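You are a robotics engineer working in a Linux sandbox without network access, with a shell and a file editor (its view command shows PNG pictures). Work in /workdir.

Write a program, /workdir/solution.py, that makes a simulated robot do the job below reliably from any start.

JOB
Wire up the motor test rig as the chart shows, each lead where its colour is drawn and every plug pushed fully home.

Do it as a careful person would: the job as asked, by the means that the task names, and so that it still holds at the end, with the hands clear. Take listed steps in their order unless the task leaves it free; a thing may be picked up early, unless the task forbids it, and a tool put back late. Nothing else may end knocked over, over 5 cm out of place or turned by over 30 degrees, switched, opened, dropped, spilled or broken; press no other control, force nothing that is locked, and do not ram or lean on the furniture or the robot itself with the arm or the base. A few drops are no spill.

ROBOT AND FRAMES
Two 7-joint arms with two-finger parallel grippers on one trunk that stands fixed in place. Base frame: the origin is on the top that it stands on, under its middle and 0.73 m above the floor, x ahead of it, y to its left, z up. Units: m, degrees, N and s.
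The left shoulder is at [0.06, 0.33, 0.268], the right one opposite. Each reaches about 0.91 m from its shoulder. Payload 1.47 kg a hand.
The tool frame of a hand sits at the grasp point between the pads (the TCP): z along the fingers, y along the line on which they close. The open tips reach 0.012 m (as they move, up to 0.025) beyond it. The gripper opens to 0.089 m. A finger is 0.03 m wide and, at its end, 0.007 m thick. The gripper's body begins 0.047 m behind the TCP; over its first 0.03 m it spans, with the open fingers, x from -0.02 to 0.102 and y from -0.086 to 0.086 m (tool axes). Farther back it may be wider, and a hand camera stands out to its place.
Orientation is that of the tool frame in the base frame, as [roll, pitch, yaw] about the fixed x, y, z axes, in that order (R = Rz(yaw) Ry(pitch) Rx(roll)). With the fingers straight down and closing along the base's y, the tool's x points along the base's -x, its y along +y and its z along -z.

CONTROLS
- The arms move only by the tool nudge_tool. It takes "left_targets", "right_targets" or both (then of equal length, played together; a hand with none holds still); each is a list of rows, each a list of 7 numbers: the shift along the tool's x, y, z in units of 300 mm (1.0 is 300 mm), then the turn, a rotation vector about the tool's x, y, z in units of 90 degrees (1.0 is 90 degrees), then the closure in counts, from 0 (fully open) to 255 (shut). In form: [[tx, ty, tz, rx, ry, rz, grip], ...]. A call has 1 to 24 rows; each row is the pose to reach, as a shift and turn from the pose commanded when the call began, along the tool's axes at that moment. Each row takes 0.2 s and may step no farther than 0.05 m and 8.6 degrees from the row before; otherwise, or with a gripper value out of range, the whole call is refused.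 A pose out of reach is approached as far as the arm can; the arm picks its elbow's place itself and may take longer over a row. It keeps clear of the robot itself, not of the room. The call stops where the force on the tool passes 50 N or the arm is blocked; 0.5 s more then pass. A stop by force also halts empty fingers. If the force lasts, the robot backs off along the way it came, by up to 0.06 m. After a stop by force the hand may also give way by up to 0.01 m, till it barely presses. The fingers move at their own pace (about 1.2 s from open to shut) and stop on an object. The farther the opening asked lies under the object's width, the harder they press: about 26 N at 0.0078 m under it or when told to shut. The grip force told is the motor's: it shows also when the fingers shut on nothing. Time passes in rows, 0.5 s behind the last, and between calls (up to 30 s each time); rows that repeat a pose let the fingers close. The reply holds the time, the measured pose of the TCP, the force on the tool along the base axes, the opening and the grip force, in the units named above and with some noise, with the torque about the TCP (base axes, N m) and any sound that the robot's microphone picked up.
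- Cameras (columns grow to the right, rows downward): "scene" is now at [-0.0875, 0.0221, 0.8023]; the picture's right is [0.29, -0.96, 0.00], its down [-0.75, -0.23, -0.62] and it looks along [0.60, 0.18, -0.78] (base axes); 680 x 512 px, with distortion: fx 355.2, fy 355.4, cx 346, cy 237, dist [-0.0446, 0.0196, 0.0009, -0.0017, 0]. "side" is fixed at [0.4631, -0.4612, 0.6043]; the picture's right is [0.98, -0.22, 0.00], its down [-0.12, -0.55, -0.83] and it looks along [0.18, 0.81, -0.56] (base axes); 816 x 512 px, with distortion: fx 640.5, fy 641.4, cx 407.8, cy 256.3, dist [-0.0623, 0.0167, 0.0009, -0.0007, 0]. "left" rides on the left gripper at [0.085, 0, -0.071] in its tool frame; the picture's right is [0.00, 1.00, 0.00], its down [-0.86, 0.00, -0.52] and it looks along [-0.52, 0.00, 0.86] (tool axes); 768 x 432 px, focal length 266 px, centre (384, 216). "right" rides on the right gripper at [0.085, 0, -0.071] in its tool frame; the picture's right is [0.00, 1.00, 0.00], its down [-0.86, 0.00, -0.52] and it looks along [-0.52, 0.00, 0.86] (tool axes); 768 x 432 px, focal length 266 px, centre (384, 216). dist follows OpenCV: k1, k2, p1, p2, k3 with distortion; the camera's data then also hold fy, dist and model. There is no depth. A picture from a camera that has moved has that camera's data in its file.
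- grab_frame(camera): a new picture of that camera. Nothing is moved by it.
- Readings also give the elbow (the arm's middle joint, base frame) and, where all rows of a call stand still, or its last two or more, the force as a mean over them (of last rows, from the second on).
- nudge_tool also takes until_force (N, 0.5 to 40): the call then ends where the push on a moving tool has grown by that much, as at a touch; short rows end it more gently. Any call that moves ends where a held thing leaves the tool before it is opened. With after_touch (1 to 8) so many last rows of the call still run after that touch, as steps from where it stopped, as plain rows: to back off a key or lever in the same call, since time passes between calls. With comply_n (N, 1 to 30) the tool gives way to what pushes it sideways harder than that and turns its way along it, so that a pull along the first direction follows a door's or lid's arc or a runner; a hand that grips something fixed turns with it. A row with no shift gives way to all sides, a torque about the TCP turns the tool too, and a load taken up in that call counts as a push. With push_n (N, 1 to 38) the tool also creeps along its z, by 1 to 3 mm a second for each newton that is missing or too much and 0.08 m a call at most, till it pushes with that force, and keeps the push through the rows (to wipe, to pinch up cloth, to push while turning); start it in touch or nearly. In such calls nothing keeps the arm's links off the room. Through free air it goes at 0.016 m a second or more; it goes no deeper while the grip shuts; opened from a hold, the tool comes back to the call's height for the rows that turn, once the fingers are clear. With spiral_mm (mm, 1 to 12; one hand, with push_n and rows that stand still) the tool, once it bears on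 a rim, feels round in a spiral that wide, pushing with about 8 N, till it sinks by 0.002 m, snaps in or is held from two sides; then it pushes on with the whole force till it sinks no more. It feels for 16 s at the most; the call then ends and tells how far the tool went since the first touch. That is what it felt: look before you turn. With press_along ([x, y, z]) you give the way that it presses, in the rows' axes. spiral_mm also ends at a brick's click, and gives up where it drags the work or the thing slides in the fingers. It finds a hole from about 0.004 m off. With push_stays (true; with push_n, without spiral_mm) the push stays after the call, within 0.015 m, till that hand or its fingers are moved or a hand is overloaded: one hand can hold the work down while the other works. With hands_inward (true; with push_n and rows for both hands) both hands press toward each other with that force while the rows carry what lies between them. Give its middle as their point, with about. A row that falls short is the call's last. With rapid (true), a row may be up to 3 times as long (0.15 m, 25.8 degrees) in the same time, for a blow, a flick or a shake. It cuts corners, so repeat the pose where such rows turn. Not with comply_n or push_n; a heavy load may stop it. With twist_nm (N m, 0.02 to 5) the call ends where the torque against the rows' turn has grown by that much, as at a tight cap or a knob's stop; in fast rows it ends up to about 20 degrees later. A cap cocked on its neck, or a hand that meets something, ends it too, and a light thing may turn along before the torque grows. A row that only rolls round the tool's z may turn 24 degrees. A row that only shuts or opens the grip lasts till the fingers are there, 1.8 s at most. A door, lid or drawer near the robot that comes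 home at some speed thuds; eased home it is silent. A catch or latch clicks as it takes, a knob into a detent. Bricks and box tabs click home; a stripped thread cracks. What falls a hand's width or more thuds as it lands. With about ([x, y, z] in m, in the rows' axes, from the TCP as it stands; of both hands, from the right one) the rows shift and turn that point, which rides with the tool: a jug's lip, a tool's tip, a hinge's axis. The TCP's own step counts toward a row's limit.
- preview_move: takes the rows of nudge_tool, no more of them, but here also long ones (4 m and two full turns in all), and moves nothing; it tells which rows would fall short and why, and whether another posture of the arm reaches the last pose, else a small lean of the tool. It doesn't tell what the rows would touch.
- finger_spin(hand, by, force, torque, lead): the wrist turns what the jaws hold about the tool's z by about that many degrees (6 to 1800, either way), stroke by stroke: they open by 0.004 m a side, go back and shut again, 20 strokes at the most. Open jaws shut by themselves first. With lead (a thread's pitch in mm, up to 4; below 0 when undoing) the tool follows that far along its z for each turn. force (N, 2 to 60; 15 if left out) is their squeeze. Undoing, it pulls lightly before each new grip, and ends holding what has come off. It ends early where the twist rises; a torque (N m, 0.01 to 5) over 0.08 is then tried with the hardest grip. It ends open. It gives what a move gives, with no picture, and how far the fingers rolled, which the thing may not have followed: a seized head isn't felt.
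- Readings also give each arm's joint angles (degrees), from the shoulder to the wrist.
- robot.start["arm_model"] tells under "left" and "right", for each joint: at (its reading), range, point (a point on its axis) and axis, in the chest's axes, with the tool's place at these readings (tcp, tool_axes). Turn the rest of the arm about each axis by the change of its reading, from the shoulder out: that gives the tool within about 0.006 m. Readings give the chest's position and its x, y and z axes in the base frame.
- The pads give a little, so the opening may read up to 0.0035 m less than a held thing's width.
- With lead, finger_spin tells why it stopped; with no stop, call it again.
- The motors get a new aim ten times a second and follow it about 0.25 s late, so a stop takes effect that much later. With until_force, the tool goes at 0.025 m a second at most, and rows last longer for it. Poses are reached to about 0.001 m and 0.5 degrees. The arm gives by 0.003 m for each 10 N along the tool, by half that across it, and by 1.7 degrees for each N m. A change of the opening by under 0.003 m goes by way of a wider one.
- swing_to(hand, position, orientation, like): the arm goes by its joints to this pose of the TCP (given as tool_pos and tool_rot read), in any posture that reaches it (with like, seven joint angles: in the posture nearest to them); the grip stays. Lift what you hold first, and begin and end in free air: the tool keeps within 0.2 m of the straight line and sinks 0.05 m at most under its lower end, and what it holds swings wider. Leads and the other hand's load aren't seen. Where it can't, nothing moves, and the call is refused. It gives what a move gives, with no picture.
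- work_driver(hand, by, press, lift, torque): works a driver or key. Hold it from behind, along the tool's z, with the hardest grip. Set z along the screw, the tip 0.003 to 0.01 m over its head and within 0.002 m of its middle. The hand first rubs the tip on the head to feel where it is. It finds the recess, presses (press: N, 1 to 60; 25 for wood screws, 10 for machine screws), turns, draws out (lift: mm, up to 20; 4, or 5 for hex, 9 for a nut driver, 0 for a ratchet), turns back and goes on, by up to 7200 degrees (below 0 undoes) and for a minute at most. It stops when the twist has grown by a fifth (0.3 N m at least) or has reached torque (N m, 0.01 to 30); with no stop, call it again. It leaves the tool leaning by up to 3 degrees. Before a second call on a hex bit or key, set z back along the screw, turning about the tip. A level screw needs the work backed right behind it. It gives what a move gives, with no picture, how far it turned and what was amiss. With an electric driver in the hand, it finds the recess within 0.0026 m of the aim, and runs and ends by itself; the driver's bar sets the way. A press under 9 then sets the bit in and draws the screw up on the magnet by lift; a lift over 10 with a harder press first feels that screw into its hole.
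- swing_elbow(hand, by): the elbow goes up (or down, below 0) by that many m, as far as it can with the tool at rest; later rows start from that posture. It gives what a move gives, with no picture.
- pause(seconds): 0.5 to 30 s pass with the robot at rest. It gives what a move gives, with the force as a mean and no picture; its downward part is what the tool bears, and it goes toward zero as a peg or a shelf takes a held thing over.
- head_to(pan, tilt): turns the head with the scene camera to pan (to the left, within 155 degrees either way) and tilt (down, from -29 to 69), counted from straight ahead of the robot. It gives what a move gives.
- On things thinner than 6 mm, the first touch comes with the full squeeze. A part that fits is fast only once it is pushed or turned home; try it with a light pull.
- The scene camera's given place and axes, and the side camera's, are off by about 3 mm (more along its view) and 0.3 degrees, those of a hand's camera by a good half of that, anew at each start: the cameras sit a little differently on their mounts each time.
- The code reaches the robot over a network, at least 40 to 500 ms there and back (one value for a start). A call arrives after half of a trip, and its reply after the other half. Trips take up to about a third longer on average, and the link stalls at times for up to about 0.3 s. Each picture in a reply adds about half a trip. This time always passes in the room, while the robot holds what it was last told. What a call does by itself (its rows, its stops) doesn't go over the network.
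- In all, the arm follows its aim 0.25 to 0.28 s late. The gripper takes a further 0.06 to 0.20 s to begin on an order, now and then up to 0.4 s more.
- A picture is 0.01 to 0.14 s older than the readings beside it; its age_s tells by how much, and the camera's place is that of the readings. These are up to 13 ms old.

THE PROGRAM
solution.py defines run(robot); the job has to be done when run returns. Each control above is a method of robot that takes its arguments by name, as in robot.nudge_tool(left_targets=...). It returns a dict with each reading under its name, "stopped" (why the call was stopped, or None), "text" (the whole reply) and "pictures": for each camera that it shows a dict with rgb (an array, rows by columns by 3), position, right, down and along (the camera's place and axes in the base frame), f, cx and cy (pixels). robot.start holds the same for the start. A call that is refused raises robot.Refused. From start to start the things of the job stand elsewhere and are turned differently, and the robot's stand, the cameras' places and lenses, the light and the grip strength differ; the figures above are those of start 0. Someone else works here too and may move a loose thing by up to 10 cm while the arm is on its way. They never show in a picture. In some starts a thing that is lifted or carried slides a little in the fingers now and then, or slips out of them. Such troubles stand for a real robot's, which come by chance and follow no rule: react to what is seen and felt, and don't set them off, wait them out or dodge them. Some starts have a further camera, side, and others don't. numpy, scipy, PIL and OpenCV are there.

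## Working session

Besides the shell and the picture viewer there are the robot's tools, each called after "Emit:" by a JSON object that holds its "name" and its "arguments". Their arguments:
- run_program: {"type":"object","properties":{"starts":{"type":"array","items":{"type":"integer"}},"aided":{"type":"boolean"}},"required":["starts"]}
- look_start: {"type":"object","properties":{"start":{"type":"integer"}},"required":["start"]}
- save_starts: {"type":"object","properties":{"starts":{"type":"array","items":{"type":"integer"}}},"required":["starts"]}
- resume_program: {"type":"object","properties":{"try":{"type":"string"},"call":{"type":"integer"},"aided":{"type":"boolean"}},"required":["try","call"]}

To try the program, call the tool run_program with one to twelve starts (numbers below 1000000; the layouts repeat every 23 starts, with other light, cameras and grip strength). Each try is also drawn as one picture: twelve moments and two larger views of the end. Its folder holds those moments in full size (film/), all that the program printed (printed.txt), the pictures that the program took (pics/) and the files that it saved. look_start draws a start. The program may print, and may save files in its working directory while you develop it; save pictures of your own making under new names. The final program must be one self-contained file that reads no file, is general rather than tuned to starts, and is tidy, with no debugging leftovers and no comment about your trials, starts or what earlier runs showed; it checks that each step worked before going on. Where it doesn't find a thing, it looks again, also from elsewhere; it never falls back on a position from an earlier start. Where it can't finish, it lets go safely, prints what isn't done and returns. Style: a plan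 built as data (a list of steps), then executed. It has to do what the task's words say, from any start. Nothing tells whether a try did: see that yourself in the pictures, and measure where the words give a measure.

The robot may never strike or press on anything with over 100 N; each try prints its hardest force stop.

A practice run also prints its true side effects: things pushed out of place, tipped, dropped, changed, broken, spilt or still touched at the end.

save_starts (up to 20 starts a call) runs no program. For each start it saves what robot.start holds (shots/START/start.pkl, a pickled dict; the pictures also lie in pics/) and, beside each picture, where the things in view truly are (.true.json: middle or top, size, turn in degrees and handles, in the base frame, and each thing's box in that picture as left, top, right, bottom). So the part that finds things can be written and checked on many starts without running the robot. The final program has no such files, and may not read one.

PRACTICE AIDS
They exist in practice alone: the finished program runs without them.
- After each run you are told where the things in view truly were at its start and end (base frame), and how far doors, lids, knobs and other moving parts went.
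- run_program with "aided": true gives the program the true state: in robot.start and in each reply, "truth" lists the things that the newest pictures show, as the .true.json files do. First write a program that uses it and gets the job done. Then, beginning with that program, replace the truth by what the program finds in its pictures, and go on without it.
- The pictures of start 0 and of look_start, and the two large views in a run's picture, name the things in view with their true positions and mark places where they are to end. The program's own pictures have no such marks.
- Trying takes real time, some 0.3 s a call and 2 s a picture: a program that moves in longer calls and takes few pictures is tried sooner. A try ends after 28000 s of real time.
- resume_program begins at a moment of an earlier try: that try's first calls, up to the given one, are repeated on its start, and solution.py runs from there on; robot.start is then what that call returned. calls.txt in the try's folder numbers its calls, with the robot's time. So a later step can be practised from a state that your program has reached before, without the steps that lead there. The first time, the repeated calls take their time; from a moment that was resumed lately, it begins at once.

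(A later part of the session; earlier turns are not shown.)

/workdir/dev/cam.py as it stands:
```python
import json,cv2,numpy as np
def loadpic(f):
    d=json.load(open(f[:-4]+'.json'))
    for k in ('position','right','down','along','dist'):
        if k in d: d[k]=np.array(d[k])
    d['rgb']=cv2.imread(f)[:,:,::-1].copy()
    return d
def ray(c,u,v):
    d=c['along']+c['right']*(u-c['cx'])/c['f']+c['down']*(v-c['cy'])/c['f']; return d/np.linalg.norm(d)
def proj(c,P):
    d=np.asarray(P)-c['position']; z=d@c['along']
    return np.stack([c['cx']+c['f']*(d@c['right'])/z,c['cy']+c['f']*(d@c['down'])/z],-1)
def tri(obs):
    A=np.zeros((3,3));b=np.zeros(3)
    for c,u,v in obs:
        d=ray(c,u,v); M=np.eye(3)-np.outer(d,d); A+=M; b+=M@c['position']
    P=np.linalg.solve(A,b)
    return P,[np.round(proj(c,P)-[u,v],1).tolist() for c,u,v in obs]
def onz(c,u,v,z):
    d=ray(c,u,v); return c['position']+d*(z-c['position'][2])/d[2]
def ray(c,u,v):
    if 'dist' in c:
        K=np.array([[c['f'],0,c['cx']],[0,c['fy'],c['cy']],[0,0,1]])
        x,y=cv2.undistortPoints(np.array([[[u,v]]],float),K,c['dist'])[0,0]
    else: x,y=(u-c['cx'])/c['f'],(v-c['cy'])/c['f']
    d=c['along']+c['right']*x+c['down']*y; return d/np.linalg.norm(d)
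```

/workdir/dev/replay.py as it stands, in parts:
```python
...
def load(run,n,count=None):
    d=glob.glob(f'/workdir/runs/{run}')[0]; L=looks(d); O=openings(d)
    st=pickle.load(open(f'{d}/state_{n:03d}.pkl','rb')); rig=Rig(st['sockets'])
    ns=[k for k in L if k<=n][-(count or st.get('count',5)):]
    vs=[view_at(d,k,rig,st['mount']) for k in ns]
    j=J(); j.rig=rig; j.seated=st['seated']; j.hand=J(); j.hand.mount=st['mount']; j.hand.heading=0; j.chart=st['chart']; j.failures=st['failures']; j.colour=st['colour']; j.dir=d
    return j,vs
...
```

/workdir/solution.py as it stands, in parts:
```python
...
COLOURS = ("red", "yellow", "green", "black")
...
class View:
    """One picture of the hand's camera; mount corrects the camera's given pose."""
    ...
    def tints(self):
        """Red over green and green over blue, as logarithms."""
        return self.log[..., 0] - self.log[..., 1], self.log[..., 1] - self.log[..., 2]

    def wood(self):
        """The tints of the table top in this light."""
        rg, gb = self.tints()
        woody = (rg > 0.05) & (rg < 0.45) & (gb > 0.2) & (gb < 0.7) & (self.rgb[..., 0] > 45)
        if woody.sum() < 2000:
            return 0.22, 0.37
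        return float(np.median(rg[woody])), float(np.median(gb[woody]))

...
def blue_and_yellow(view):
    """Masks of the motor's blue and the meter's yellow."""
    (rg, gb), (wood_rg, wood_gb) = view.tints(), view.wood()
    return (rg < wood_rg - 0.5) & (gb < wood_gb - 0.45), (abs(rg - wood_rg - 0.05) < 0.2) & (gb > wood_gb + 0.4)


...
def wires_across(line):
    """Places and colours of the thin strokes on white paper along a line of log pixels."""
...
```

```bash
cd /workdir && cat src/g_job.py; cat dev/devtail.py; ls runs/027_start51 runs/027_start51/pics; cat runs/027_start51/printed.txt; cat runs/027_start51/calls.txt
```

```text
# ---------------------------------------------------------------- the job

# Where the hand stands to look for the rig: place, heading, lean.
SEARCH_VIEWS = (((0.52, 0.26, 0.28), 135, -10), ((0.47, 0.22, 0.26), 135, -5), ((0.57, 0.29, 0.28), 135, -5),
                ((0.50, 0.24, 0.29), 115, -5), ((0.50, 0.24, 0.29), 155, -5))
# Where it stands to look at the rig: along the row, out from it, height, turn from facing it, lean.
SOCKET_VIEWS = ((0.06, 0.055, 0.14, 0, 25), (0.14, 0.035, 0.135, 40, 0), (0.0, 0.045, 0.135, -35, 0),
                (-0.14, 0.055, 0.14, 0, 25), (-0.10, 0.045, 0.135, 35, 0), (-0.22, 0.035, 0.135, -40, 0))
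CHART_VIEWS = ((-0.04, -0.015, 0.2, 0, 50), (-0.09, -0.015, 0.2, 0, 50), (0.02, -0.015, 0.2, 0, 50),
               (-0.04, -0.04, 0.21, 0, 50), (-0.04, 0.02, 0.22, 0, 45))
SURVEY_VIEWS = ((0.08, 0.12, CRUISE_HEIGHT, 0, -15), (0.16, 0.01, CRUISE_HEIGHT, 0, -25),
                (0.0, 0.01, CRUISE_HEIGHT, 0, -25), (-0.16, 0.01, CRUISE_HEIGHT, 0, -25),
                (-0.08, 0.12, CRUISE_HEIGHT, 0, -15))
# Added to the survey while a plug can't be found.
FURTHER_VIEWS = ((-0.23, 0.11, CRUISE_HEIGHT, 0, -15), (-0.15, 0.18, CRUISE_HEIGHT, 0, -15),
                 (0.0, 0.18, CRUISE_HEIGHT, 0, -15), (0.19, 0.08, CRUISE_HEIGHT, 0, -20))


class Job:
    """What is known so far, and the things that the plan's steps do."""

    def __init__(self, robot):
        self.hand, self.idle_hand = Hand(robot, "left"), Hand(robot, "right")
        self.rig, self.chart = None, None
        # The sockets whose plugs have snapped in, and those of them that no look has found undone.
        self.snapped, self.seated = set(), set()
        self.checked, self.plug_missing = False, False
        # Holds that didn't get a plug into its socket.
        self.failures = []

    # -- looking

    def look(self):
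        view = self.hand.look()
        if self.rig:
            view.solids = [self.rig.solid(block) for block in self.rig.blocks]
        return view

    def look_from(self, position, heading, lean):
        self.hand.reach(position, wrist_heading(position, heading), lean)
        self.hand.mind_elbow()
        return self.look()

    def looks(self, rig, stands):
        self.let_go()
        self.hand.grip = OPEN
        return [self.look_from(rig.point(along, out, height), rig.facing + turn, lean)
                for along, out, height, turn, lean in stands]

    def survey(self):
        """Look over the leads.  A plug counts as seated where it has snapped in and is seen to be there."""
        stands = SURVEY_VIEWS + FURTHER_VIEWS if self.plug_missing else SURVEY_VIEWS
        survey = Survey(self.rig, self.looks(self.rig, stands), self.chart)
        self.seated = {socket for socket, gap in survey.gaps.items() if socket in self.snapped and gap < 0.0035}
        self.checked = True
        if self.seated != self.snapped: log("DOUBT", self.snapped - self.seated, survey.gaps)  #DEV
        return survey

    def open_sockets(self, colour):
        return [k for k, drawn in enumerate(self.chart) if drawn == colour and k not in self.seated]

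    # -- the plan's steps; each tells whether its goal is reached

    def make_room(self):
        self.idle_hand.reach(np.array([0.42, -0.22, 0.33]), self.idle_hand.heading)
        self.hand.reach(np.array([0.47, 0.36, 0.31]), 330.0)
        self.hand.reach(np.array([0.50, 0.30, 0.30]), 230.0)
        return True

    def find_sockets(self, stands):
        position, heading, lean = next(stands)
        rough = find_rig(self.look_from(np.array(position), heading, lean))
        if rough:
            self.rig, self.hand.mount = measure_sockets(rough, self.looks(rough, SOCKET_VIEWS))
            log("rig", self.rig.middle, self.rig.facing, self.hand.mount * 1000)  #DEV
        return self.rig is not None

    def read_chart(self, stands):
        self.chart = read_chart(*self.looks(self.rig, [next(stands)]), self.rig)
        log("chart", self.chart and "".join(colour[0] for colour in self.chart))  #DEV
        return self.chart is not None

    def wire(self, colour):
        """Do the next thing for one lead, if anything is left to do."""
        if self.open_sockets(colour):
            survey = self.survey()
            sockets = self.open_sockets(colour)
            started = [socket for socket in sockets if socket in survey.gaps]
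            self.checked = not sockets
            if started:
                log("PRESS", started[0], round(survey.gaps[started[0]], 3))  #DEV
                self.press_in(started[0], survey.gaps[started[0]])
            elif sockets:
                self.fetch_plug(survey, colour, sockets)
        return not self.open_sockets(colour)

    def check_plugs(self):
        if not self.checked:
            survey = self.survey()  #DEV
            log_survey(self, survey, "all", [])  #DEV
            return len(self.seated) == len(self.chart)  #DEV
            self.survey()
        return len(self.seated) == len(self.chart)

    def stand_clear(self):
        self.let_go()
        if self.rig:
            place = self.rig.point(0.0, 0.12, 0.22)
            self.hand.reach(place, wrist_heading(place, self.rig.facing))
        return True

    # -- handling the leads

    def fetch_plug(self, survey, colour, sockets):
        """Plug one end of a lead in, or else lay a plug where it can be taken.

        The plug nearer to the boxes goes first, as the other one's cable would come to lie
        over it, and it goes to the socket that leaves the lead untwisted.
        """
        plugs = [plug for plug in survey.plugs(colour, len(sockets)) if plug.score > 0.55]
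        plugs.sort(key=lambda plug: plug.middle @ self.rig.out)
        self.plug_missing = len(plugs) < len(sockets)
        holds = [plugging_hold(survey, colour, plug, self.failures) for plug in plugs]
        log_survey(self, survey, colour, holds)  #DEV
        for hold in holds:
            if hold.cost < 1:
                on_left = any(np.cross(hold.plug.axis, plug.middle - hold.plug.middle)[2] > 0 for plug in plugs)
                self.plug_in(survey, colour, hold, sockets[-1] if on_left else sockets[0])
                return
        anchor = next((socket for socket in self.seated if self.chart[socket] == colour), None)
        if anchor is None and not plugs:
            raise Trouble("neither of its plugs is in sight")
        tether = None if anchor is None else self.rig.behind_plug(anchor)
        drag = cheapest(best_drag(survey, colour, plug, tether, self.failures)
                        for plug in plugs or [survey.cable_end(colour, anchor)])
        log_drag(self, survey, colour, drag)  #DEV
        if drag.cost > 50:
            raise Trouble("the fingers can't get at it")
        self.drag(survey, colour, drag)

    def drag(self, survey, colour, drag):
        """Take a lead by its plug or its cable and lay it down at a clearer place."""
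        hand, hold = self.hand, drag.hold
        view = self.hover(hold)
        spot = hold.point - (FINGERTIP - 0.004) * hand_axis(hold.heading, hold.roll)
        across = spread(spot, hold.heading, np.c_[np.zeros(9), np.linspace(-0.004, 0.004, 9)])
        if view.sample(view.colours[colour], across).max() < 0.4:
            raise Trouble("the lead isn't where it was")
        self.grasp(hold)
        self.lift(survey, colour, hold)
        hand.move(flat(drag.point) + hand.aim[2] * UP, drag.heading, step=0.015, until_force=4)
        if hand.stopped: log("drag stopped")  #DEV
        self.let_go()

    def plug_in(self, survey, colour, hold, socket):
        """Check that a plug still lies there, carry it to its socket and push it home."""
        hand, rig = self.hand, self.rig
        view = self.hover(hold)
        plug = fit_plug(survey.views_of(hold.plug.middle) + [view], colour, hold.plug)
        barrel = plug.front - np.outer(np.linspace(0.002, BARREL, 13), plug.axis)
        seen = view.sample(view.colours[colour], barrel).mean()
        log("refit", show(rig, plug), round(seen, 2), against_truth(plug, colour))  #DEV
        if seen < 0.5 or np.linalg.norm(plug.front - hold.plug.front) > 0.004:
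            raise Trouble("the plug isn't where it was")
        hold = hold._replace(plug=plug, point=hold.point + plug.front - hold.plug.front,
                             heading=hold.heading + wrapped(plug.heading - hold.plug.heading))
        self.grasp(hold)
        in_fingers = tool_axes(hold.heading, 0.0, hold.roll).inv().apply(plug.front - hand.position) * [1, 0, 1]
        target = rig.sockets[socket] - tool_axes(rig.facing, -plug.rise).apply(in_fingers)
        self.lift(survey, colour, hold)
        along, out, height = rig.local(hand.aim)
        if out < 0.065:
            hand.reach(rig.point(along, 0.07, height), hand.heading, step=0.02, until_force=5)
        facing = wrist_heading(target, rig.facing)
        hand.reach(rig.point(rig.local(target)[0], 0.07, CARRY_HEIGHT), facing, step=0.02, until_force=6)
        hand.look(); log("in hand", in_hand(hand, colour), "believed", in_fingers * 1000)  #DEV
        hand.reach(target + (PIN + 0.008) * rig.out, facing, -plug.rise, within=0.0008, step=0.02, until_force=6)
        hand.shift(-(PIN + 0.010) * rig.out, until_force=5)
        log("first push", rig.local(hand.position) - rig.local(target), hand.snapped)  #DEV
        self.check_hold(hold, "the plug slipped out of the fingers")
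        if not hand.snapped and (hand.position - target) @ rig.out > PIN - 0.005:
            hand.feel_for_hole()
            log("SPIRAL", np.round((rig.local(hand.position) - rig.local(target)) * 1000, 1), hand.snapped)  #DEV
        hand.push_plug(15)
        self.end_push(socket, may_stay=(hand.position - target) @ rig.out < PIN / 2)
        self.failures.pop()

    def press_in(self, socket, gap):
        """Take hold of a plug that sticks out of its socket, and push it home."""
        rig = self.rig
        plug = Plug(rig.sockets[socket] + max(gap, 0.0) * rig.out, rig.facing, 0.0, 1.0)
        point = plug.front + 0.024 * rig.out + (FINGERTIP - RADIUS) * UP
        hold = Hold(plug, 0.024, point, wrist_heading(point, rig.facing), 0, BARREL_GAP, 0.0)
        self.hover(hold)
        self.grasp(hold)
        self.hand.push_plug(20)
        self.end_push(socket, may_stay=False)

    def end_push(self, socket, may_stay):
        """Let go of a plug that has snapped home or may stay for a fresh hold; draw any other back over the table."""
        hand, rig = self.hand, self.rig
        log("SEATED" if hand.snapped else "no snap", socket, f"{hand.force @ rig.out:.0f}N")  #DEV
        if hand.snapped:
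            self.snapped.add(socket)
            self.seated.add(socket)
        elif not may_stay:
            hand.shift(hand.position + 0.025 * rig.out - hand.aim)
            hand.move(within_reach(hand.aim + 0.07 * rig.out, CARRY_HEIGHT), hand.heading, step=0.02, until_force=5)
            raise Trouble("the plug didn't snap home")
        hand.shift(0.8 * (hand.position - hand.aim))
        hand.open_to(BARREL_GAP)
        hand.shift(hand.position + 0.005 * rig.out - hand.aim, step=0.02)
        self.let_go()

    def hover(self, hold):
        """Go over a hold with the fingers open just enough; gives the view from there."""
        hand, over = self.hand, hold.point + (CARRY_HEIGHT - FINGERTIP) * hand_axis(hold.heading, hold.roll)
        self.failures.append(hold.point)
        hand.open_to(hold.gap)
        hand.reach(within_reach(over, CRUISE_HEIGHT), hold.heading)
        hand.mind_elbow()
        hand.reach(over, hold.heading, roll=hold.roll, within=0.0015)
        return self.look()

    def grasp(self, hold):
        """From over a hold, feel the way down and shut the fingers."""
        hand, upward = self.hand, hand_axis(hold.heading, hold.roll)
        if hand.move(hold.point + 0.003 * upward, hold.heading, roll=hold.roll, step=0.02, until_force=3):
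            hand.shift(-0.0045 * upward, step=0.001, until_force=2.5)
        if hand.position[2] > hold.point[2] + 0.0028:
            raise Trouble("something lies under the fingers")
        hand.set_grip(SHUT)
        log("gripped", round((hand.position[2] - hold.point[2]) * 1000, 1), hand.opening)  #DEV
        self.check_hold(hold, "the fingers didn't close on what they should")

    def lift(self, survey, colour, hold):
        """Lift what is held; a plug that lies under a cable is drawn out backwards first."""
        hand, upward = self.hand, hand_axis(hold.heading, hold.roll)
        back = -0.03 * direction(hold.plug.heading)
        plug_line = hold.plug.front + np.outer(np.linspace(-BARREL, PIN, 15), hold.plug.axis)
        covers = np.maximum(merged(survey.raised, colour), survey.high[colour] * (hold.plug.middle[2] < 0.015))
        if survey.sample(covers, plug_line).max() > 0.55 \
                and not barred(survey, hold.point + back, hold.heading, hold.gap, hold.roll):
            hand.shift(0.002 * upward)
            hand.shift(back, until_force=4)
        if not hand.shift((CARRY_HEIGHT - FINGERTIP) * upward, step=0.015, until_force=5):
            raise Trouble("the lead is caught")
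        self.check_hold(hold, "the lead slipped out of the fingers")

    def check_hold(self, hold, complaint):
        low, high = (0.0095, 0.0128) if hold.gap == BARREL_GAP else (0.0008, 0.0075)
        if not low < self.hand.opening < high:
            raise Trouble(complaint)

    def let_go(self):
        """Lay down what the fingers hold, open them, and rise clear of everything."""
        hand = self.hand
        if hand.grip == SHUT:
            if hand.opening > 0.0008 and hand.position[2] > FINGERTIP + 0.006:
                hand.shift((FINGERTIP + 0.002 - hand.aim[2]) * UP, step=0.02, until_force=3)
            hand.open_to(np.clip(hand.opening + 0.007, CABLE_GAP, 0.03))
        if hand.position[2] < CARRY_HEIGHT:
            hand.shift((CARRY_HEIGHT - hand.position[2]) * hand_axis(hand.heading, hand.roll), step=0.02)
        if hand.position[2] < CRUISE_HEIGHT - 0.015:
            hand.reach(within_reach(hand.aim, CRUISE_HEIGHT), hand.heading)
            hand.mind_elbow()


# ---------------------------------------------------------------- the plan

Step = namedtuple("Step", "goal action tries vital", defaults=(1, False))


def make_plan(job):
    """The steps in their order.  Later rounds take up only what a check has found undone."""
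    plan = [Step("make room for the left hand", job.make_room, 2),
            Step("find the sockets", partial(job.find_sockets, iter(SEARCH_VIEWS)), len(SEARCH_VIEWS), True),
            Step("read the chart", partial(job.read_chart, iter(CHART_VIEWS)), len(CHART_VIEWS), True)]
    for _ in range(3):
        plan += [Step(f"wire the {colour} lead", partial(job.wire, colour), 7)
                 for colour in ("green", "yellow", "black", "red")]
        plan.append(Step("see all plugs sit in their sockets", job.check_plugs, 2))
    return plan + [Step("take the hand clear", job.stand_clear, 2)]


def carry_out(step, job, robot):
    """Try a step until its goal is reached; after any trouble the hand lets go safely."""
    for _ in range(step.tries):
        try:
            if step.action():
                return True
        except (Trouble, ValueError, robot.Refused) as trouble:
            print(f"Trying to {step.goal}: {trouble}.")
            log("TROUBLE", trouble)  #DEV
            with suppress(Trouble, robot.Refused):
                job.let_go()
    return False


def run(robot):
    job = Job(robot)
    reached = {}
    for step in make_plan(job):
        reached[step.goal] = carry_out(step, job, robot)
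        if step.vital and not reached[step.goal]:
            print("No lead is wired.")
            break
    undone = [goal for goal, done in reached.items() if not done]
    print("Not done: " + "; ".join(undone) + "." if undone else "All eight plugs are home, as the chart shows.")


# ---- development logging
import time as _time
np.set_printoptions(suppress=True, precision=4, linewidth=200)
FITS = []
_LOG = open("log.txt", "w")
_STATE = {"n": 0, "truth": None, "rig": None}


def log(*a):
    print(f"[{_STATE['n']}]", *a, file=_LOG, flush=True)


def trace(hand, rows, options):
    _STATE["n"] += 1
    M = np.array([[1, 1, 0], [1, -1, 0], [0, 0, 2 ** .5]]) / 2 ** .5
    r = hand.reading
    extra = [x for x in r["text"].split("\n") if not x.startswith(("left_", "right_", "time", "chest", "head", "stop", "left joints", "right joints", "truth"))]
    print(f"  .{_STATE['n']} t{r['time']} unz", np.round(M @ hand.position * 1000, 1), f"h{hand.heading:.1f} J", np.round(hand.joints[:4]), "F",
          np.round(M @ r[hand.side + "_wrist_force"], 1), "op", hand.opening, options or "", (hand.stopped or "")[:90], str(extra)[:300] if extra else "", file=_LOG, flush=True)


def trace_look(hand, reply):
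    _STATE["n"] += 1
    _STATE["truth"] = reply.get("truth")
    print(f"  .{_STATE['n']} look", file=_LOG, flush=True)


def show(rig, plug):
    a = rig.local(plug.front) * 1000
    return f"({a[0]:.0f},{a[1]:.0f},{a[2]:.1f} h{plug.heading % 360:.0f} r{plug.rise:.1f} s{plug.score:.2f})"


def _true_plugs(colour):
    t = _STATE["truth"] or []
    t = t["things"] if isinstance(t, dict) else t
    return [x for x in t if x["name"] == colour + " test plug"]


def against_truth(plug, colour):
    c = plug.front - 0.010 * plug.axis
    ts = _true_plugs(colour)
    if not ts:
        return None
    t = min(ts, key=lambda x: np.linalg.norm(x["centre"] - c))
    e = (c - t["centre"]) * 1000
    f = direction(plug.heading)
    return f"err ahead {e @ f:.1f} side {e @ np.cross(UP, f):.1f} z {e[2]:.1f} tilt {t['tilt']} {t['foot_top_z']}"


def in_hand(hand, colour):
    ts = _true_plugs(colour)
    if not ts:
        return None
    t = min(ts, key=lambda x: np.linalg.norm(x["centre"] - hand.position))
    return f"{np.round(hand.axes.inv().apply(t['centre'] - hand.position) * 1000, 1)} tilt {t['tilt']} op {hand.opening}"


def _picture(survey):
    paint = {"red": (60, 60, 255), "yellow": (0, 220, 255), "green": (60, 220, 60), "black": (255, 200, 200)}
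    im = np.maximum.reduce([survey.maps[c][..., None] * np.array(paint[c]) for c in COLOURS]).astype(np.uint8).copy()
    for k in range(8):
        cv2.circle(im, tuple(survey.cells(survey.rig.sockets[k]).round().astype(int).tolist()), 4, (255, 255, 255), -1 if k in survey.gaps else 1)
    return im


def _box(im, survey, point, heading, half, colour):
    grid = np.array([[-.016, -half], [.016, -half], [.024, 0], [.016, half], [-.016, half]])
    cv2.polylines(im, [survey.cells(spread(point, np.array(heading), grid)).round().astype(np.int32)], True, colour, 1)


def log_survey(job, survey, colour, holds):
    log("SURVEY", colour, sorted(job.seated), [f"{show(job.rig, h.plug)} c{h.cost:.1f}" + (f" R{h.roll}" if h.roll else "") for h in holds])
    im = _STATE["im"] = _picture(survey)
    for h in holds:
        _box(im, survey, h.point, h.heading, h.gap / 2 + 0.007, (255, 255, 255) if h.cost < 1 else (128, 128, 128))
    cv2.imwrite(f"map_{_STATE['n']:03d}.png", im)
    import pickle
    pickle.dump(dict(sockets=job.rig.sockets, mount=job.hand.mount, chart=job.chart, seated=set(job.seated), colour=colour, failures=list(job.failures), heading=job.hand.heading), open(f"state_{_STATE['n']:03d}.pkl", "wb"))


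def log_drag(job, survey, colour, drag):
    h = drag.hold
    log("DRAG", np.round(job.rig.local(h.point)[:2] * 1000), f"h{h.heading:.0f} b{h.behind*1000:.0f} R{h.roll} c{h.cost:.1f} to", np.round(job.rig.local(drag.point)[:2] * 1000), f"h{drag.heading:.0f} c{drag.cost:.1f}")
    im = _STATE["im"]
    _box(im, survey, h.point, h.heading, h.gap / 2 + 0.007, (255, 0, 255))
    _box(im, survey, drag.point, drag.heading, h.gap / 2 + 0.007, (255, 255, 0))
    R = Rotation.from_euler("z", drag.heading - h.heading, degrees=True)
    ends = drag.point + R.apply(h.plug.front - h.point + np.outer([0, -BARREL], h.plug.axis))
    cv2.polylines(im, [survey.cells(ends).round().astype(np.int32)], False, (255, 255, 0), 3)
    cv2.imwrite(f"map_{_STATE['n']:03d}.png", im)
runs/027_start51:
calls.txt
film
film.png
pics
printed.txt
solution.py

runs/027_start51/pics:
000_left.json
000_left.png
000_right.json
000_right.png
000_scene.json
000_scene.png
000_side.json
000_side.png
007_left.json
007_left.png
011_left.json
011_left.png
013_left.json
013_left.png
016_left.json
016_left.png
018_left.json
018_left.png
021_left.json
021_left.png
023_left.json
023_left.png
026_left.json
026_left.png
028_left.json
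028_left.png
031_left.json
031_left.png
033_left.json
033_left.png
036_left.json
036_left.png
No lead is wired.
Not done: read the chart.
1 2.5 s nudge_tool
2 4.1 s nudge_tool
3 7.3 s nudge_tool
4 10.7 s nudge_tool
5 11.7 s swing_elbow
6 11.8 s grab_frame
7 13.8 s nudge_tool
8 15.0 s swing_elbow
9 15.1 s grab_frame
10 17.6 s nudge_tool
11 17.6 s grab_frame
12 20.4 s nudge_tool
13 20.5 s grab_frame
14 23.0 s nudge_tool
15 23.1 s grab_frame
16 25.6 s nudge_tool
17 25.7 s grab_frame
18 28.4 s nudge_tool
19 28.5 s grab_frame
20 32.1 s nudge_tool
21 32.2 s grab_frame
22 36.4 s nudge_tool
23 36.5 s grab_frame
24 40.4 s nudge_tool
25 40.5 s grab_frame
26 44.3 s nudge_tool
27 44.4 s grab_frame
28 48.1 s nudge_tool
29 48.2 s grab_frame
```

```bash
cd /workdir && cat dev/mont.py; cat dev/replay.py; python3 - <<'E'
import cv2,numpy as np
ims=[cv2.imread(f'runs/027_start51/pics/{n:03d}_left.png') for n in (26,28,31,33)]
cv2.imwrite('view/a.png',np.vstack([np.hstack(ims[:2]),np.hstack(ims[2:])]))
E
```

```text
import sys,cv2,numpy as np
def mont(ims,cols,out,q=90):
    h=max(i.shape[0] for i in ims); w=max(i.shape[1] for i in ims)
    ims=[cv2.copyMakeBorder(i,0,h-i.shape[0],0,w-i.shape[1],0) for i in ims]
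    while len(ims)%cols: ims.append(ims[0]*0)
    cv2.imwrite(out,np.vstack([np.hstack(ims[i:i+cols]) for i in range(0,len(ims),cols)]),[1,q])
if __name__=='__main__':
    mont([cv2.imread(f) for f in sys.argv[2:]],int(sys.argv[1]),'/workdir/view/a.jpg')
import sys,glob,time,json,os,pickle,re
sys.path.insert(0,'/workdir/dev')
from cam import loadpic
from pics import looks
from mont import mont
os.chdir('/tmp'); exec(open('/workdir/solution.py').read())
class J: pass
def openings(d):
    o={}; last=0.089
    for l in open(d+'/log.txt'):
        if (m:=re.search(r' op (\S+)',l)) and l.startswith('  .'): last=float(m[1])
        if (m:=re.match(r'\s+\.(\d+) look',l)): o[int(m[1])]=last
    return o
def load(run,n,count=None):
    d=glob.glob(f'/workdir/runs/{run}')[0]; L=looks(d); O=openings(d)
    st=pickle.load(open(f'{d}/state_{n:03d}.pkl','rb')); rig=Rig(st['sockets'])
    ns=[k for k in L if k<=n][-(count or st.get('count',5)):]
    vs=[view_at(d,k,rig,st['mount']) for k in ns]
    j=J(); j.rig=rig; j.seated=st['seated']; j.hand=J(); j.hand.mount=st['mount']; j.hand.heading=0; j.chart=st['chart']; j.failures=st['failures']; j.colour=st['colour']; j.dir=d
    return j,vs
def view_at(d,k,rig,mount):
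    v=View(loadpic(looks(d)[k]),openings(d)[k],mount); v.solids=[rig.solid(b) for b in rig.blocks]; return v
def states(run):
    return [(d.split('/')[-1],int(f[-7:-4])) for d in sorted(glob.glob(f'/workdir/runs/{run}')) for f in sorted(glob.glob(d+'/state_*.pkl'))]
def crop(v,p,img=None,r=32,z=7,plug=None):
    c=v.project(p).round().astype(int); im=(v.rgb[...,::-1]*1.4).clip(0,255).astype(np.uint8) if img is None else np.dstack([img*255]*3).astype(np.uint8)
    im=cv2.copyMakeBorder(im,200,200,200,200,0)[c[1]-r+200:c[1]+r+200,c[0]-r+200:c[0]+r+200]
    im=cv2.resize(im,None,fx=z,fy=z,interpolation=cv2.INTER_CUBIC)
    if plug is not None:
        for q in v.project(outline(v,plug,True)[0]): cv2.circle(im,tuple(((q-c+r+0.5)*z).astype(int).tolist()),2,(255,0,255),-1)
    return im
```

View /workdir/view/a.png

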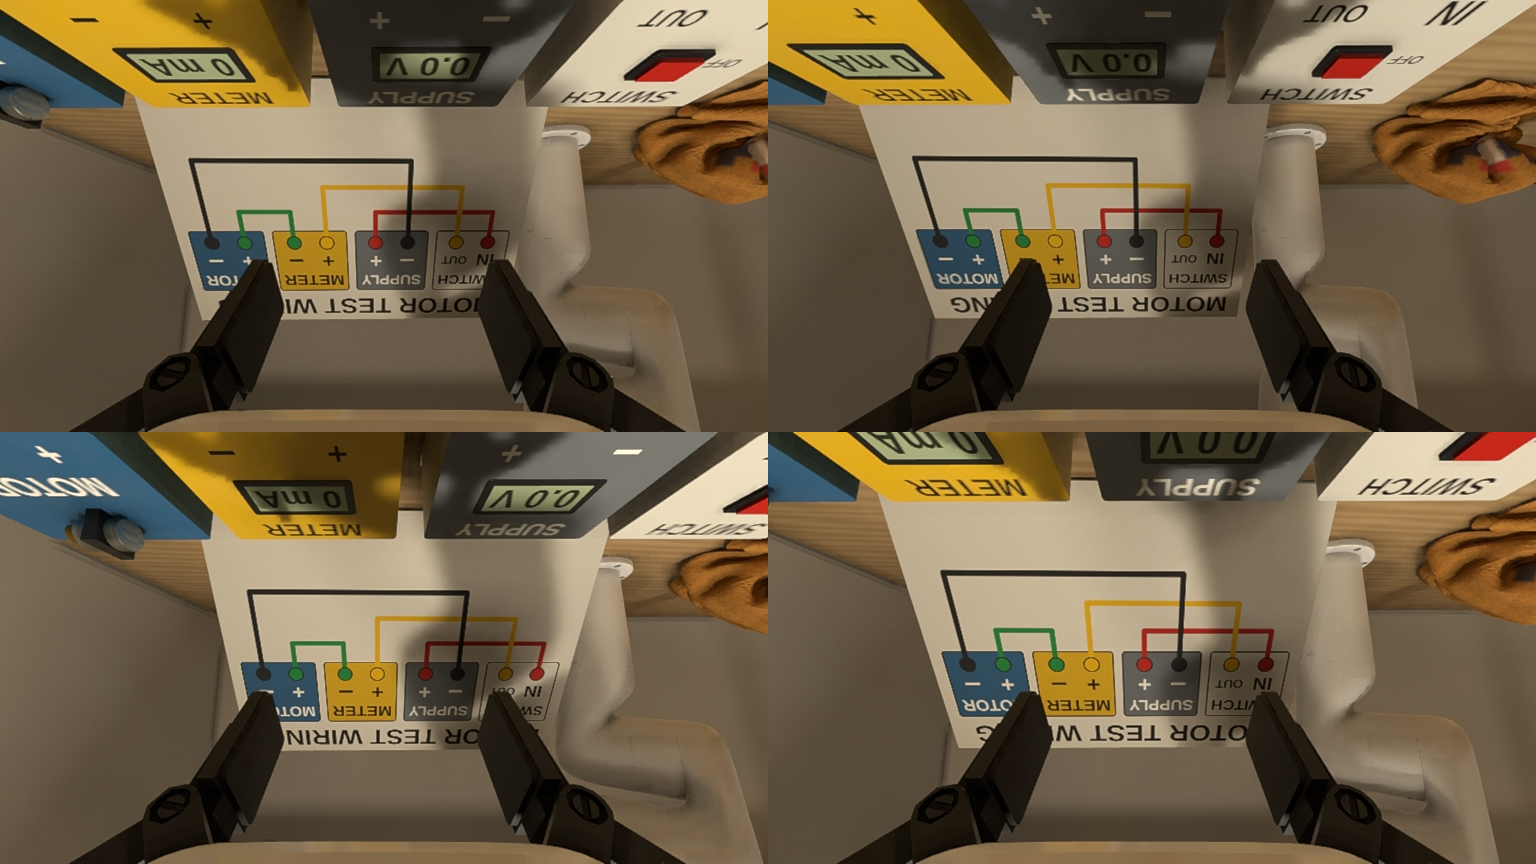

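```bash
cd /workdir && cat dev/cam.py | head -40; cat > /tmp/t1.py <<'E'
import sys,os,glob
sys.path.insert(0,'/workdir/dev')
from cam import loadpic
os.chdir('/tmp'); exec(open('/workdir/solution.py').read())
v=View(loadpic('/workdir/runs/027_start51/pics/026_left.png'),0.089)
print(v.wood())
line=v.log[222]
paper = ndimage.grey_closing(line, size=(13, 1))
for c in range(180,520,20): print(c,np.round(paper[c]-paper[c,1],2),np.round(np.exp(paper[c].mean())),np.round(np.ptp(paper[c]-[0.1,0,-0.15]),2))
print(wires_across(line))
rg,gb=v.tints()
print(rg[260,215],gb[260,215],rg[262,282],gb[262,282])
print([m[250:270,200:340].mean() for m in blue_and_yellow(v)])
E
python3 /tmp/t1.py
```

```text
import json,cv2,numpy as np
def loadpic(f):
    d=json.load(open(f[:-4]+'.json'))
    for k in ('position','right','down','along','dist'):
        if k in d: d[k]=np.array(d[k])
    d['rgb']=cv2.imread(f)[:,:,::-1].copy()
    return d
def ray(c,u,v):
    d=c['along']+c['right']*(u-c['cx'])/c['f']+c['down']*(v-c['cy'])/c['f']; return d/np.linalg.norm(d)
def proj(c,P):
    d=np.asarray(P)-c['position']; z=d@c['along']
    return np.stack([c['cx']+c['f']*(d@c['right'])/z,c['cy']+c['f']*(d@c['down'])/z],-1)
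def tri(obs):
    A=np.zeros((3,3));b=np.zeros(3)
    for c,u,v in obs:
        d=ray(c,u,v); M=np.eye(3)-np.outer(d,d); A+=M; b+=M@c['position']
    P=np.linalg.solve(A,b)
    return P,[np.round(proj(c,P)-[u,v],1).tolist() for c,u,v in obs]
def onz(c,u,v,z):
    d=ray(c,u,v); return c['position']+d*(z-c['position'][2])/d[2]
def ray(c,u,v):
    if 'dist' in c:
        K=np.array([[c['f'],0,c['cx']],[0,c['fy'],c['cy']],[0,0,1]])
        x,y=cv2.undistortPoints(np.array([[[u,v]]],float),K,c['dist'])[0,0]
    else: x,y=(u-c['cx'])/c['f'],(v-c['cy'])/c['f']
    d=c['along']+c['right']*x+c['down']*y; return d/np.linalg.norm(d)
(0.15040874481201172, 0.253558874130249)
180 [ 0.1   0.   -0.18] 161.0 0.03
200 [ 0.1   0.   -0.18] 162.0 0.03
220 [ 0.09  0.   -0.18] 164.0 0.03
240 [ 0.07  0.   -0.19] 167.0 0.04
260 [ 0.09  0.   -0.18] 167.0 0.03
280 [ 0.09  0.   -0.17] 169.0 0.02
300 [ 0.09  0.   -0.17] 170.0 0.02
320 [ 0.1   0.   -0.18] 170.0 0.03
340 [ 0.1   0.   -0.17] 170.0 0.02
360 [ 0.09  0.   -0.18] 170.0 0.03
380 [ 0.11  0.   -0.19] 143.0 0.05
400 [ 0.14  0.   -0.22] 90.0 0.11
420 [ 0.13  0.   -0.23] 79.0 0.11
440 [ 0.14  0.   -0.26] 67.0 0.15
460 [ 0.18  0.   -0.29] 62.0 0.22
480 [ 0.16  0.   -0.28] 62.0 0.18
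500 [ 0.14  0.   -0.24] 76.0 0.13
[(np.int64(206), 'black'), (np.int64(240), 'green'), (np.int64(291), 'green'), (np.int64(325), 'yellow'), (np.int64(375), 'red'), (np.int64(408), 'black'), (np.int64(458), 'yellow'), (np.int64(490), 'yellow')]
0.033706665 0.08740139 0.2929225 1.5118685
[np.float64(0.015357142857142857), np.float64(0.4546428571428571)]
```

```bash
cd /workdir && cat > /tmp/t2.py <<'E'
import sys,os,glob,json
sys.path.insert(0,'/workdir/dev')
from cam import loadpic
import numpy as np
fs=[]
for f in sorted(glob.glob('/workdir/runs/*/pics/*_left.json')):
    d=json.load(open(f))
    if abs(d['along'][2])<0.9 and d['position'][2]>0.15 and d['along'][1]>0.2 and d['along'][0]<-0.2 and d['along'][2]>-0.5: fs.append(f[:-5]+'.png')
print(len(fs)); 
from collections import Counter
print(Counter(f.split('/')[3] for f in fs))
json.dump(fs,open('/workdir/dev/chartpics.json','w'))
E
python3 /tmp/t2.py; cat runs/027_start51/pics/026_left.json
```

```text
55
Counter({'027_start51': 5, '009_start0': 1, '009_start14': 1, '009_start17': 1, '009_start22': 1, '009_start3': 1, '009_start8': 1, '010_start0': 1, '010_start14': 1, '010_start3': 1, '010_start8': 1, '012_start0': 1, '012_start14': 1, '012_start3': 1, '012_start8': 1, '013_start14': 1, '013_start8': 1, '016_start0': 1, '016_start14': 1, '016_start8': 1, '017_start26': 1, '017_start34': 1, '017_start35': 1, '017_start36': 1, '017_start38': 1, '020_start24': 1, '020_start25': 1, '020_start27': 1, '020_start28': 1, '020_start40': 1, '020_start42': 1, '023_start29': 1, '023_start30': 1, '023_start32': 1, '023_start33': 1, '023_start39': 1, '023_start41': 1, '023_start43': 1, '023_start44': 1, '023_start45': 1, '027_start46': 1, '027_start47': 1, '027_start48': 1, '027_start49': 1, '027_start50': 1, '027_start52': 1,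 '027_start53': 1, '027_start54': 1, '027_start55': 1, '027_start56': 1, '027_start57': 1})
{"position": [0.5223, 0.2261, 0.1803], "right": [-0.7059, -0.7083, 0.0056], "down": [-0.1039, 0.1114, 0.9883], "along": [-0.7006, 0.6971, -0.1522], "f": 265.5, "cx": 384.0, "cy": 216.0, "age_s": 0.018}
```

```bash
cd /workdir && cat > /tmp/t3.py <<'E'
import sys,os,glob,json
sys.path.insert(0,'/workdir/dev')
from cam import loadpic
os.chdir('/tmp'); exec(open('/workdir/solution.py').read())
fs=json.load(open('/workdir/dev/chartpics.json'))
truth=['black','green','green','yellow','red','black','yellow','red']
data={c:[] for c in COLOURS}; whites=[]
for f in fs:
    v=View(loadpic(f),0.089)
    n=0
    for row in range(150,290):
        line=v.log[row]
        paper = ndimage.grey_closing(line, size=(13, 1)); ink=(paper-line).max(1)
        white = (np.ptp(paper - [0.1, 0.0, -0.15], axis=1) < 0.5) & (paper.mean(1) > np.log(25))
        labels,count=ndimage.label((ink>0.35)&white)
        pl=[p for p, in ndimage.maximum_position(ink,labels,np.arange(1,count+1))]
        for k in range(len(pl)-7):
            p=np.array(pl[k:k+8]); g=np.diff(p)
            if g.max()<1.9*g.min() and 250<p[-1]-p[0]<360:
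                d=paper[p]-line[p]
                if d[1,0]-d[1,1]>0.2 and d[2,0]-d[2,1]>0.2 and d[3,2]-d[3,1]>0.3 and d[0].min()>0.4:
                    n+=1
                    for c,x,q in zip(truth,d,p): data[c].append(x); whites.append(np.r_[paper[q]-paper[q,1],np.exp(paper[q].mean())])
    print(f[14:25],n,np.round(v.wood(),2),end=' | ')
print()
import matplotlib; matplotlib.use('Agg'); import matplotlib.pyplot as plt
fig,ax=plt.subplots(1,3,figsize=(16,5.5))
for c in COLOURS:
    d=np.array(data[c]); u=d/np.linalg.norm(d,axis=1,keepdims=True)
    ax[0].plot(d[:,1]-d[:,0],d[:,2]-d[:,1],'.',color={'yellow':'orange'}.get(c,c),ms=3)
    ax[1].plot(u[:,1]-u[:,0],u[:,2]-u[:,1],'.',color={'yellow':'orange'}.get(c,c),ms=3)
    print(c,np.median(u,0).round(2),np.percentile(np.linalg.norm(d,axis=1),[0,1,50]).round(2))
w=np.array(whites); ax[2].scatter(w[:,0],w[:,2],c=w[:,3],s=4); print(w[:,3].min())
for a in ax:a.grid()
plt.tight_layout(); plt.savefig('/workdir/view/a.png',dpi=80)
E
python3 /tmp/t3.py
```

```text
009_start0/ 15 [0.2 0.3] | 009_start14 0 [0.21 0.31] | 009_start17 16 [0.22 0.29] | 009_start22 16 [0.17 0.27] | 009_start3/ 12 [0.2  0.27] | 009_start8/ 15 [0.16 0.28] | 010_start0/ 16 [0.2  0.29] | 010_start14 0 [0.21 0.32] | 010_start3/ 12 [0.2  0.27] | 010_start8/ 15 [0.16 0.28] | 012_start0/ 15 [0.2  0.29] | 012_start14 0 [0.21 0.31] | 012_start3/ 11 [0.2  0.27] | 012_start8/ 16 [0.16 0.27] | 013_start14 0 [0.21 0.31] | 013_start8/ 16 [0.16 0.27] | 016_start0/ 16 [0.2  0.29] | 016_start14 0 [0.21 0.31] | 016_start8/ 15 [0.16 0.27] | 017_start26 7 [0.22 0.29] | 017_start34 17 [0.18 0.3 ] | 017_start35 13 [0.15 0.3 ] | 017_start36 19 [0.23 0.28] | 017_start38 11 [0.15 0.25] | 020_start24 15 [0.22 0.34] | 020_start25 17 [0.2  0.35] | 020_start27 14 [0.2  0.32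] | 020_start28 16 [0.16 0.26] | 020_start40 18 [0.16 0.26] | 020_start42 13 [0.2  0.31] | 023_start29 16 [0.15 0.28] | 023_start30 15 [0.22 0.25] | 023_start32 16 [0.22 0.32] | 023_start33 17 [0.2 0.3] | 023_start39 14 [0.21 0.3 ] | 023_start41 0 [0.13 0.28] | 023_start43 14 [0.13 0.24] | 023_start44 18 [0.19 0.31] | 023_start45 15 [0.18 0.29] | 027_start46 16 [0.2  0.28] | 027_start47 13 [0.2  0.24] | 027_start48 16 [0.21 0.33] | 027_start49 11 [0.21 0.33] | 027_start50 13 [0.19 0.29] | 027_start51 15 [0.15 0.25] | 027_start51 16 [0.15 0.26] | 027_start51 16 [0.15 0.25] | 027_start51 17 [0.15 0.25] | 027_start51 12 [0.15 0.25] | 027_start52 18 [0.23 0.35] | 027_start53 16 [0.17 0.25] | 027_start54 15 [0.19 0.33] | 027_start55 16 [0.22 0.3 ] | 027_start56 17 [0.15 0.23] | 027_start57 17 [0.18 0.33] | Traceback (most recent call last):
  File "/tmp/t3.py", line 26, in <module>
    import matplotlib; matplotlib.use('Agg'); import matplotlib.pyplot as plt
    ^^^^^^^^^^^^^^^^^
ModuleNotFoundError: No module named 'matplotlib'
```

```bash
cd /workdir && python3 - <<'E'
s=open('/tmp/t3.py').read()
s=s[:s.index('import matplotlib')].replace("print(f[14:25],n,np.round(v.wood(),2),end=' | ')","pass")
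s+='''
im=np.full((500,1500,3),255,np.uint8)
paint={'red':(0,0,255),'yellow':(0,170,255),'green':(0,160,0),'black':(0,0,0)}
for k in range(3):
    cv2.line(im,(k*500,250),(k*500+490,250),(200,200,200)); cv2.line(im,(k*500+250,0),(k*500+250,500),(200,200,200))
for c in COLOURS:
    d=np.array(data[c]); u=d/np.linalg.norm(d,axis=1,keepdims=True)
    for x,y in zip(d[:,1]-d[:,0],d[:,2]-d[:,1]): cv2.circle(im,(int(250+x*120),int(250-y*120)),1,paint[c],-1)
    for x,y in zip(u[:,1]-u[:,0],u[:,2]-u[:,1]): cv2.circle(im,(int(750+x*240),int(250-y*240)),1,paint[c],-1)
    print(c,np.median(u,0).round(2),np.percentile(np.linalg.norm(d,axis=1),[0,1,50]).round(2))
w=np.array(whites)
for a in w: cv2.circle(im,(int(1250+a[0]*500),int(250-a[2]*500)),1,(int(min(255,a[3])),0,0),-1)
print(w.min(0),w.max(0))
cv2.imwrite('/workdir/view/a.png',im)
'''
open('/tmp/t3.py','w').write(s)
E
python3 /tmp/t3.py
```

```text
red [0.12 0.67 0.73] [0.96 1.52 2.12]
yellow [0.02 0.12 0.99] [0.37 1.04 1.59]
green [0.77 0.27 0.58] [0.73 1.03 1.86]
black [0.56 0.58 0.59] [1.29 1.87 2.74]
[-0.37792873  0.         -0.4788618  30.232647  ] [5.7831097e-01 0.0000000e+00 4.8625469e-02 2.2293704e+02]
```

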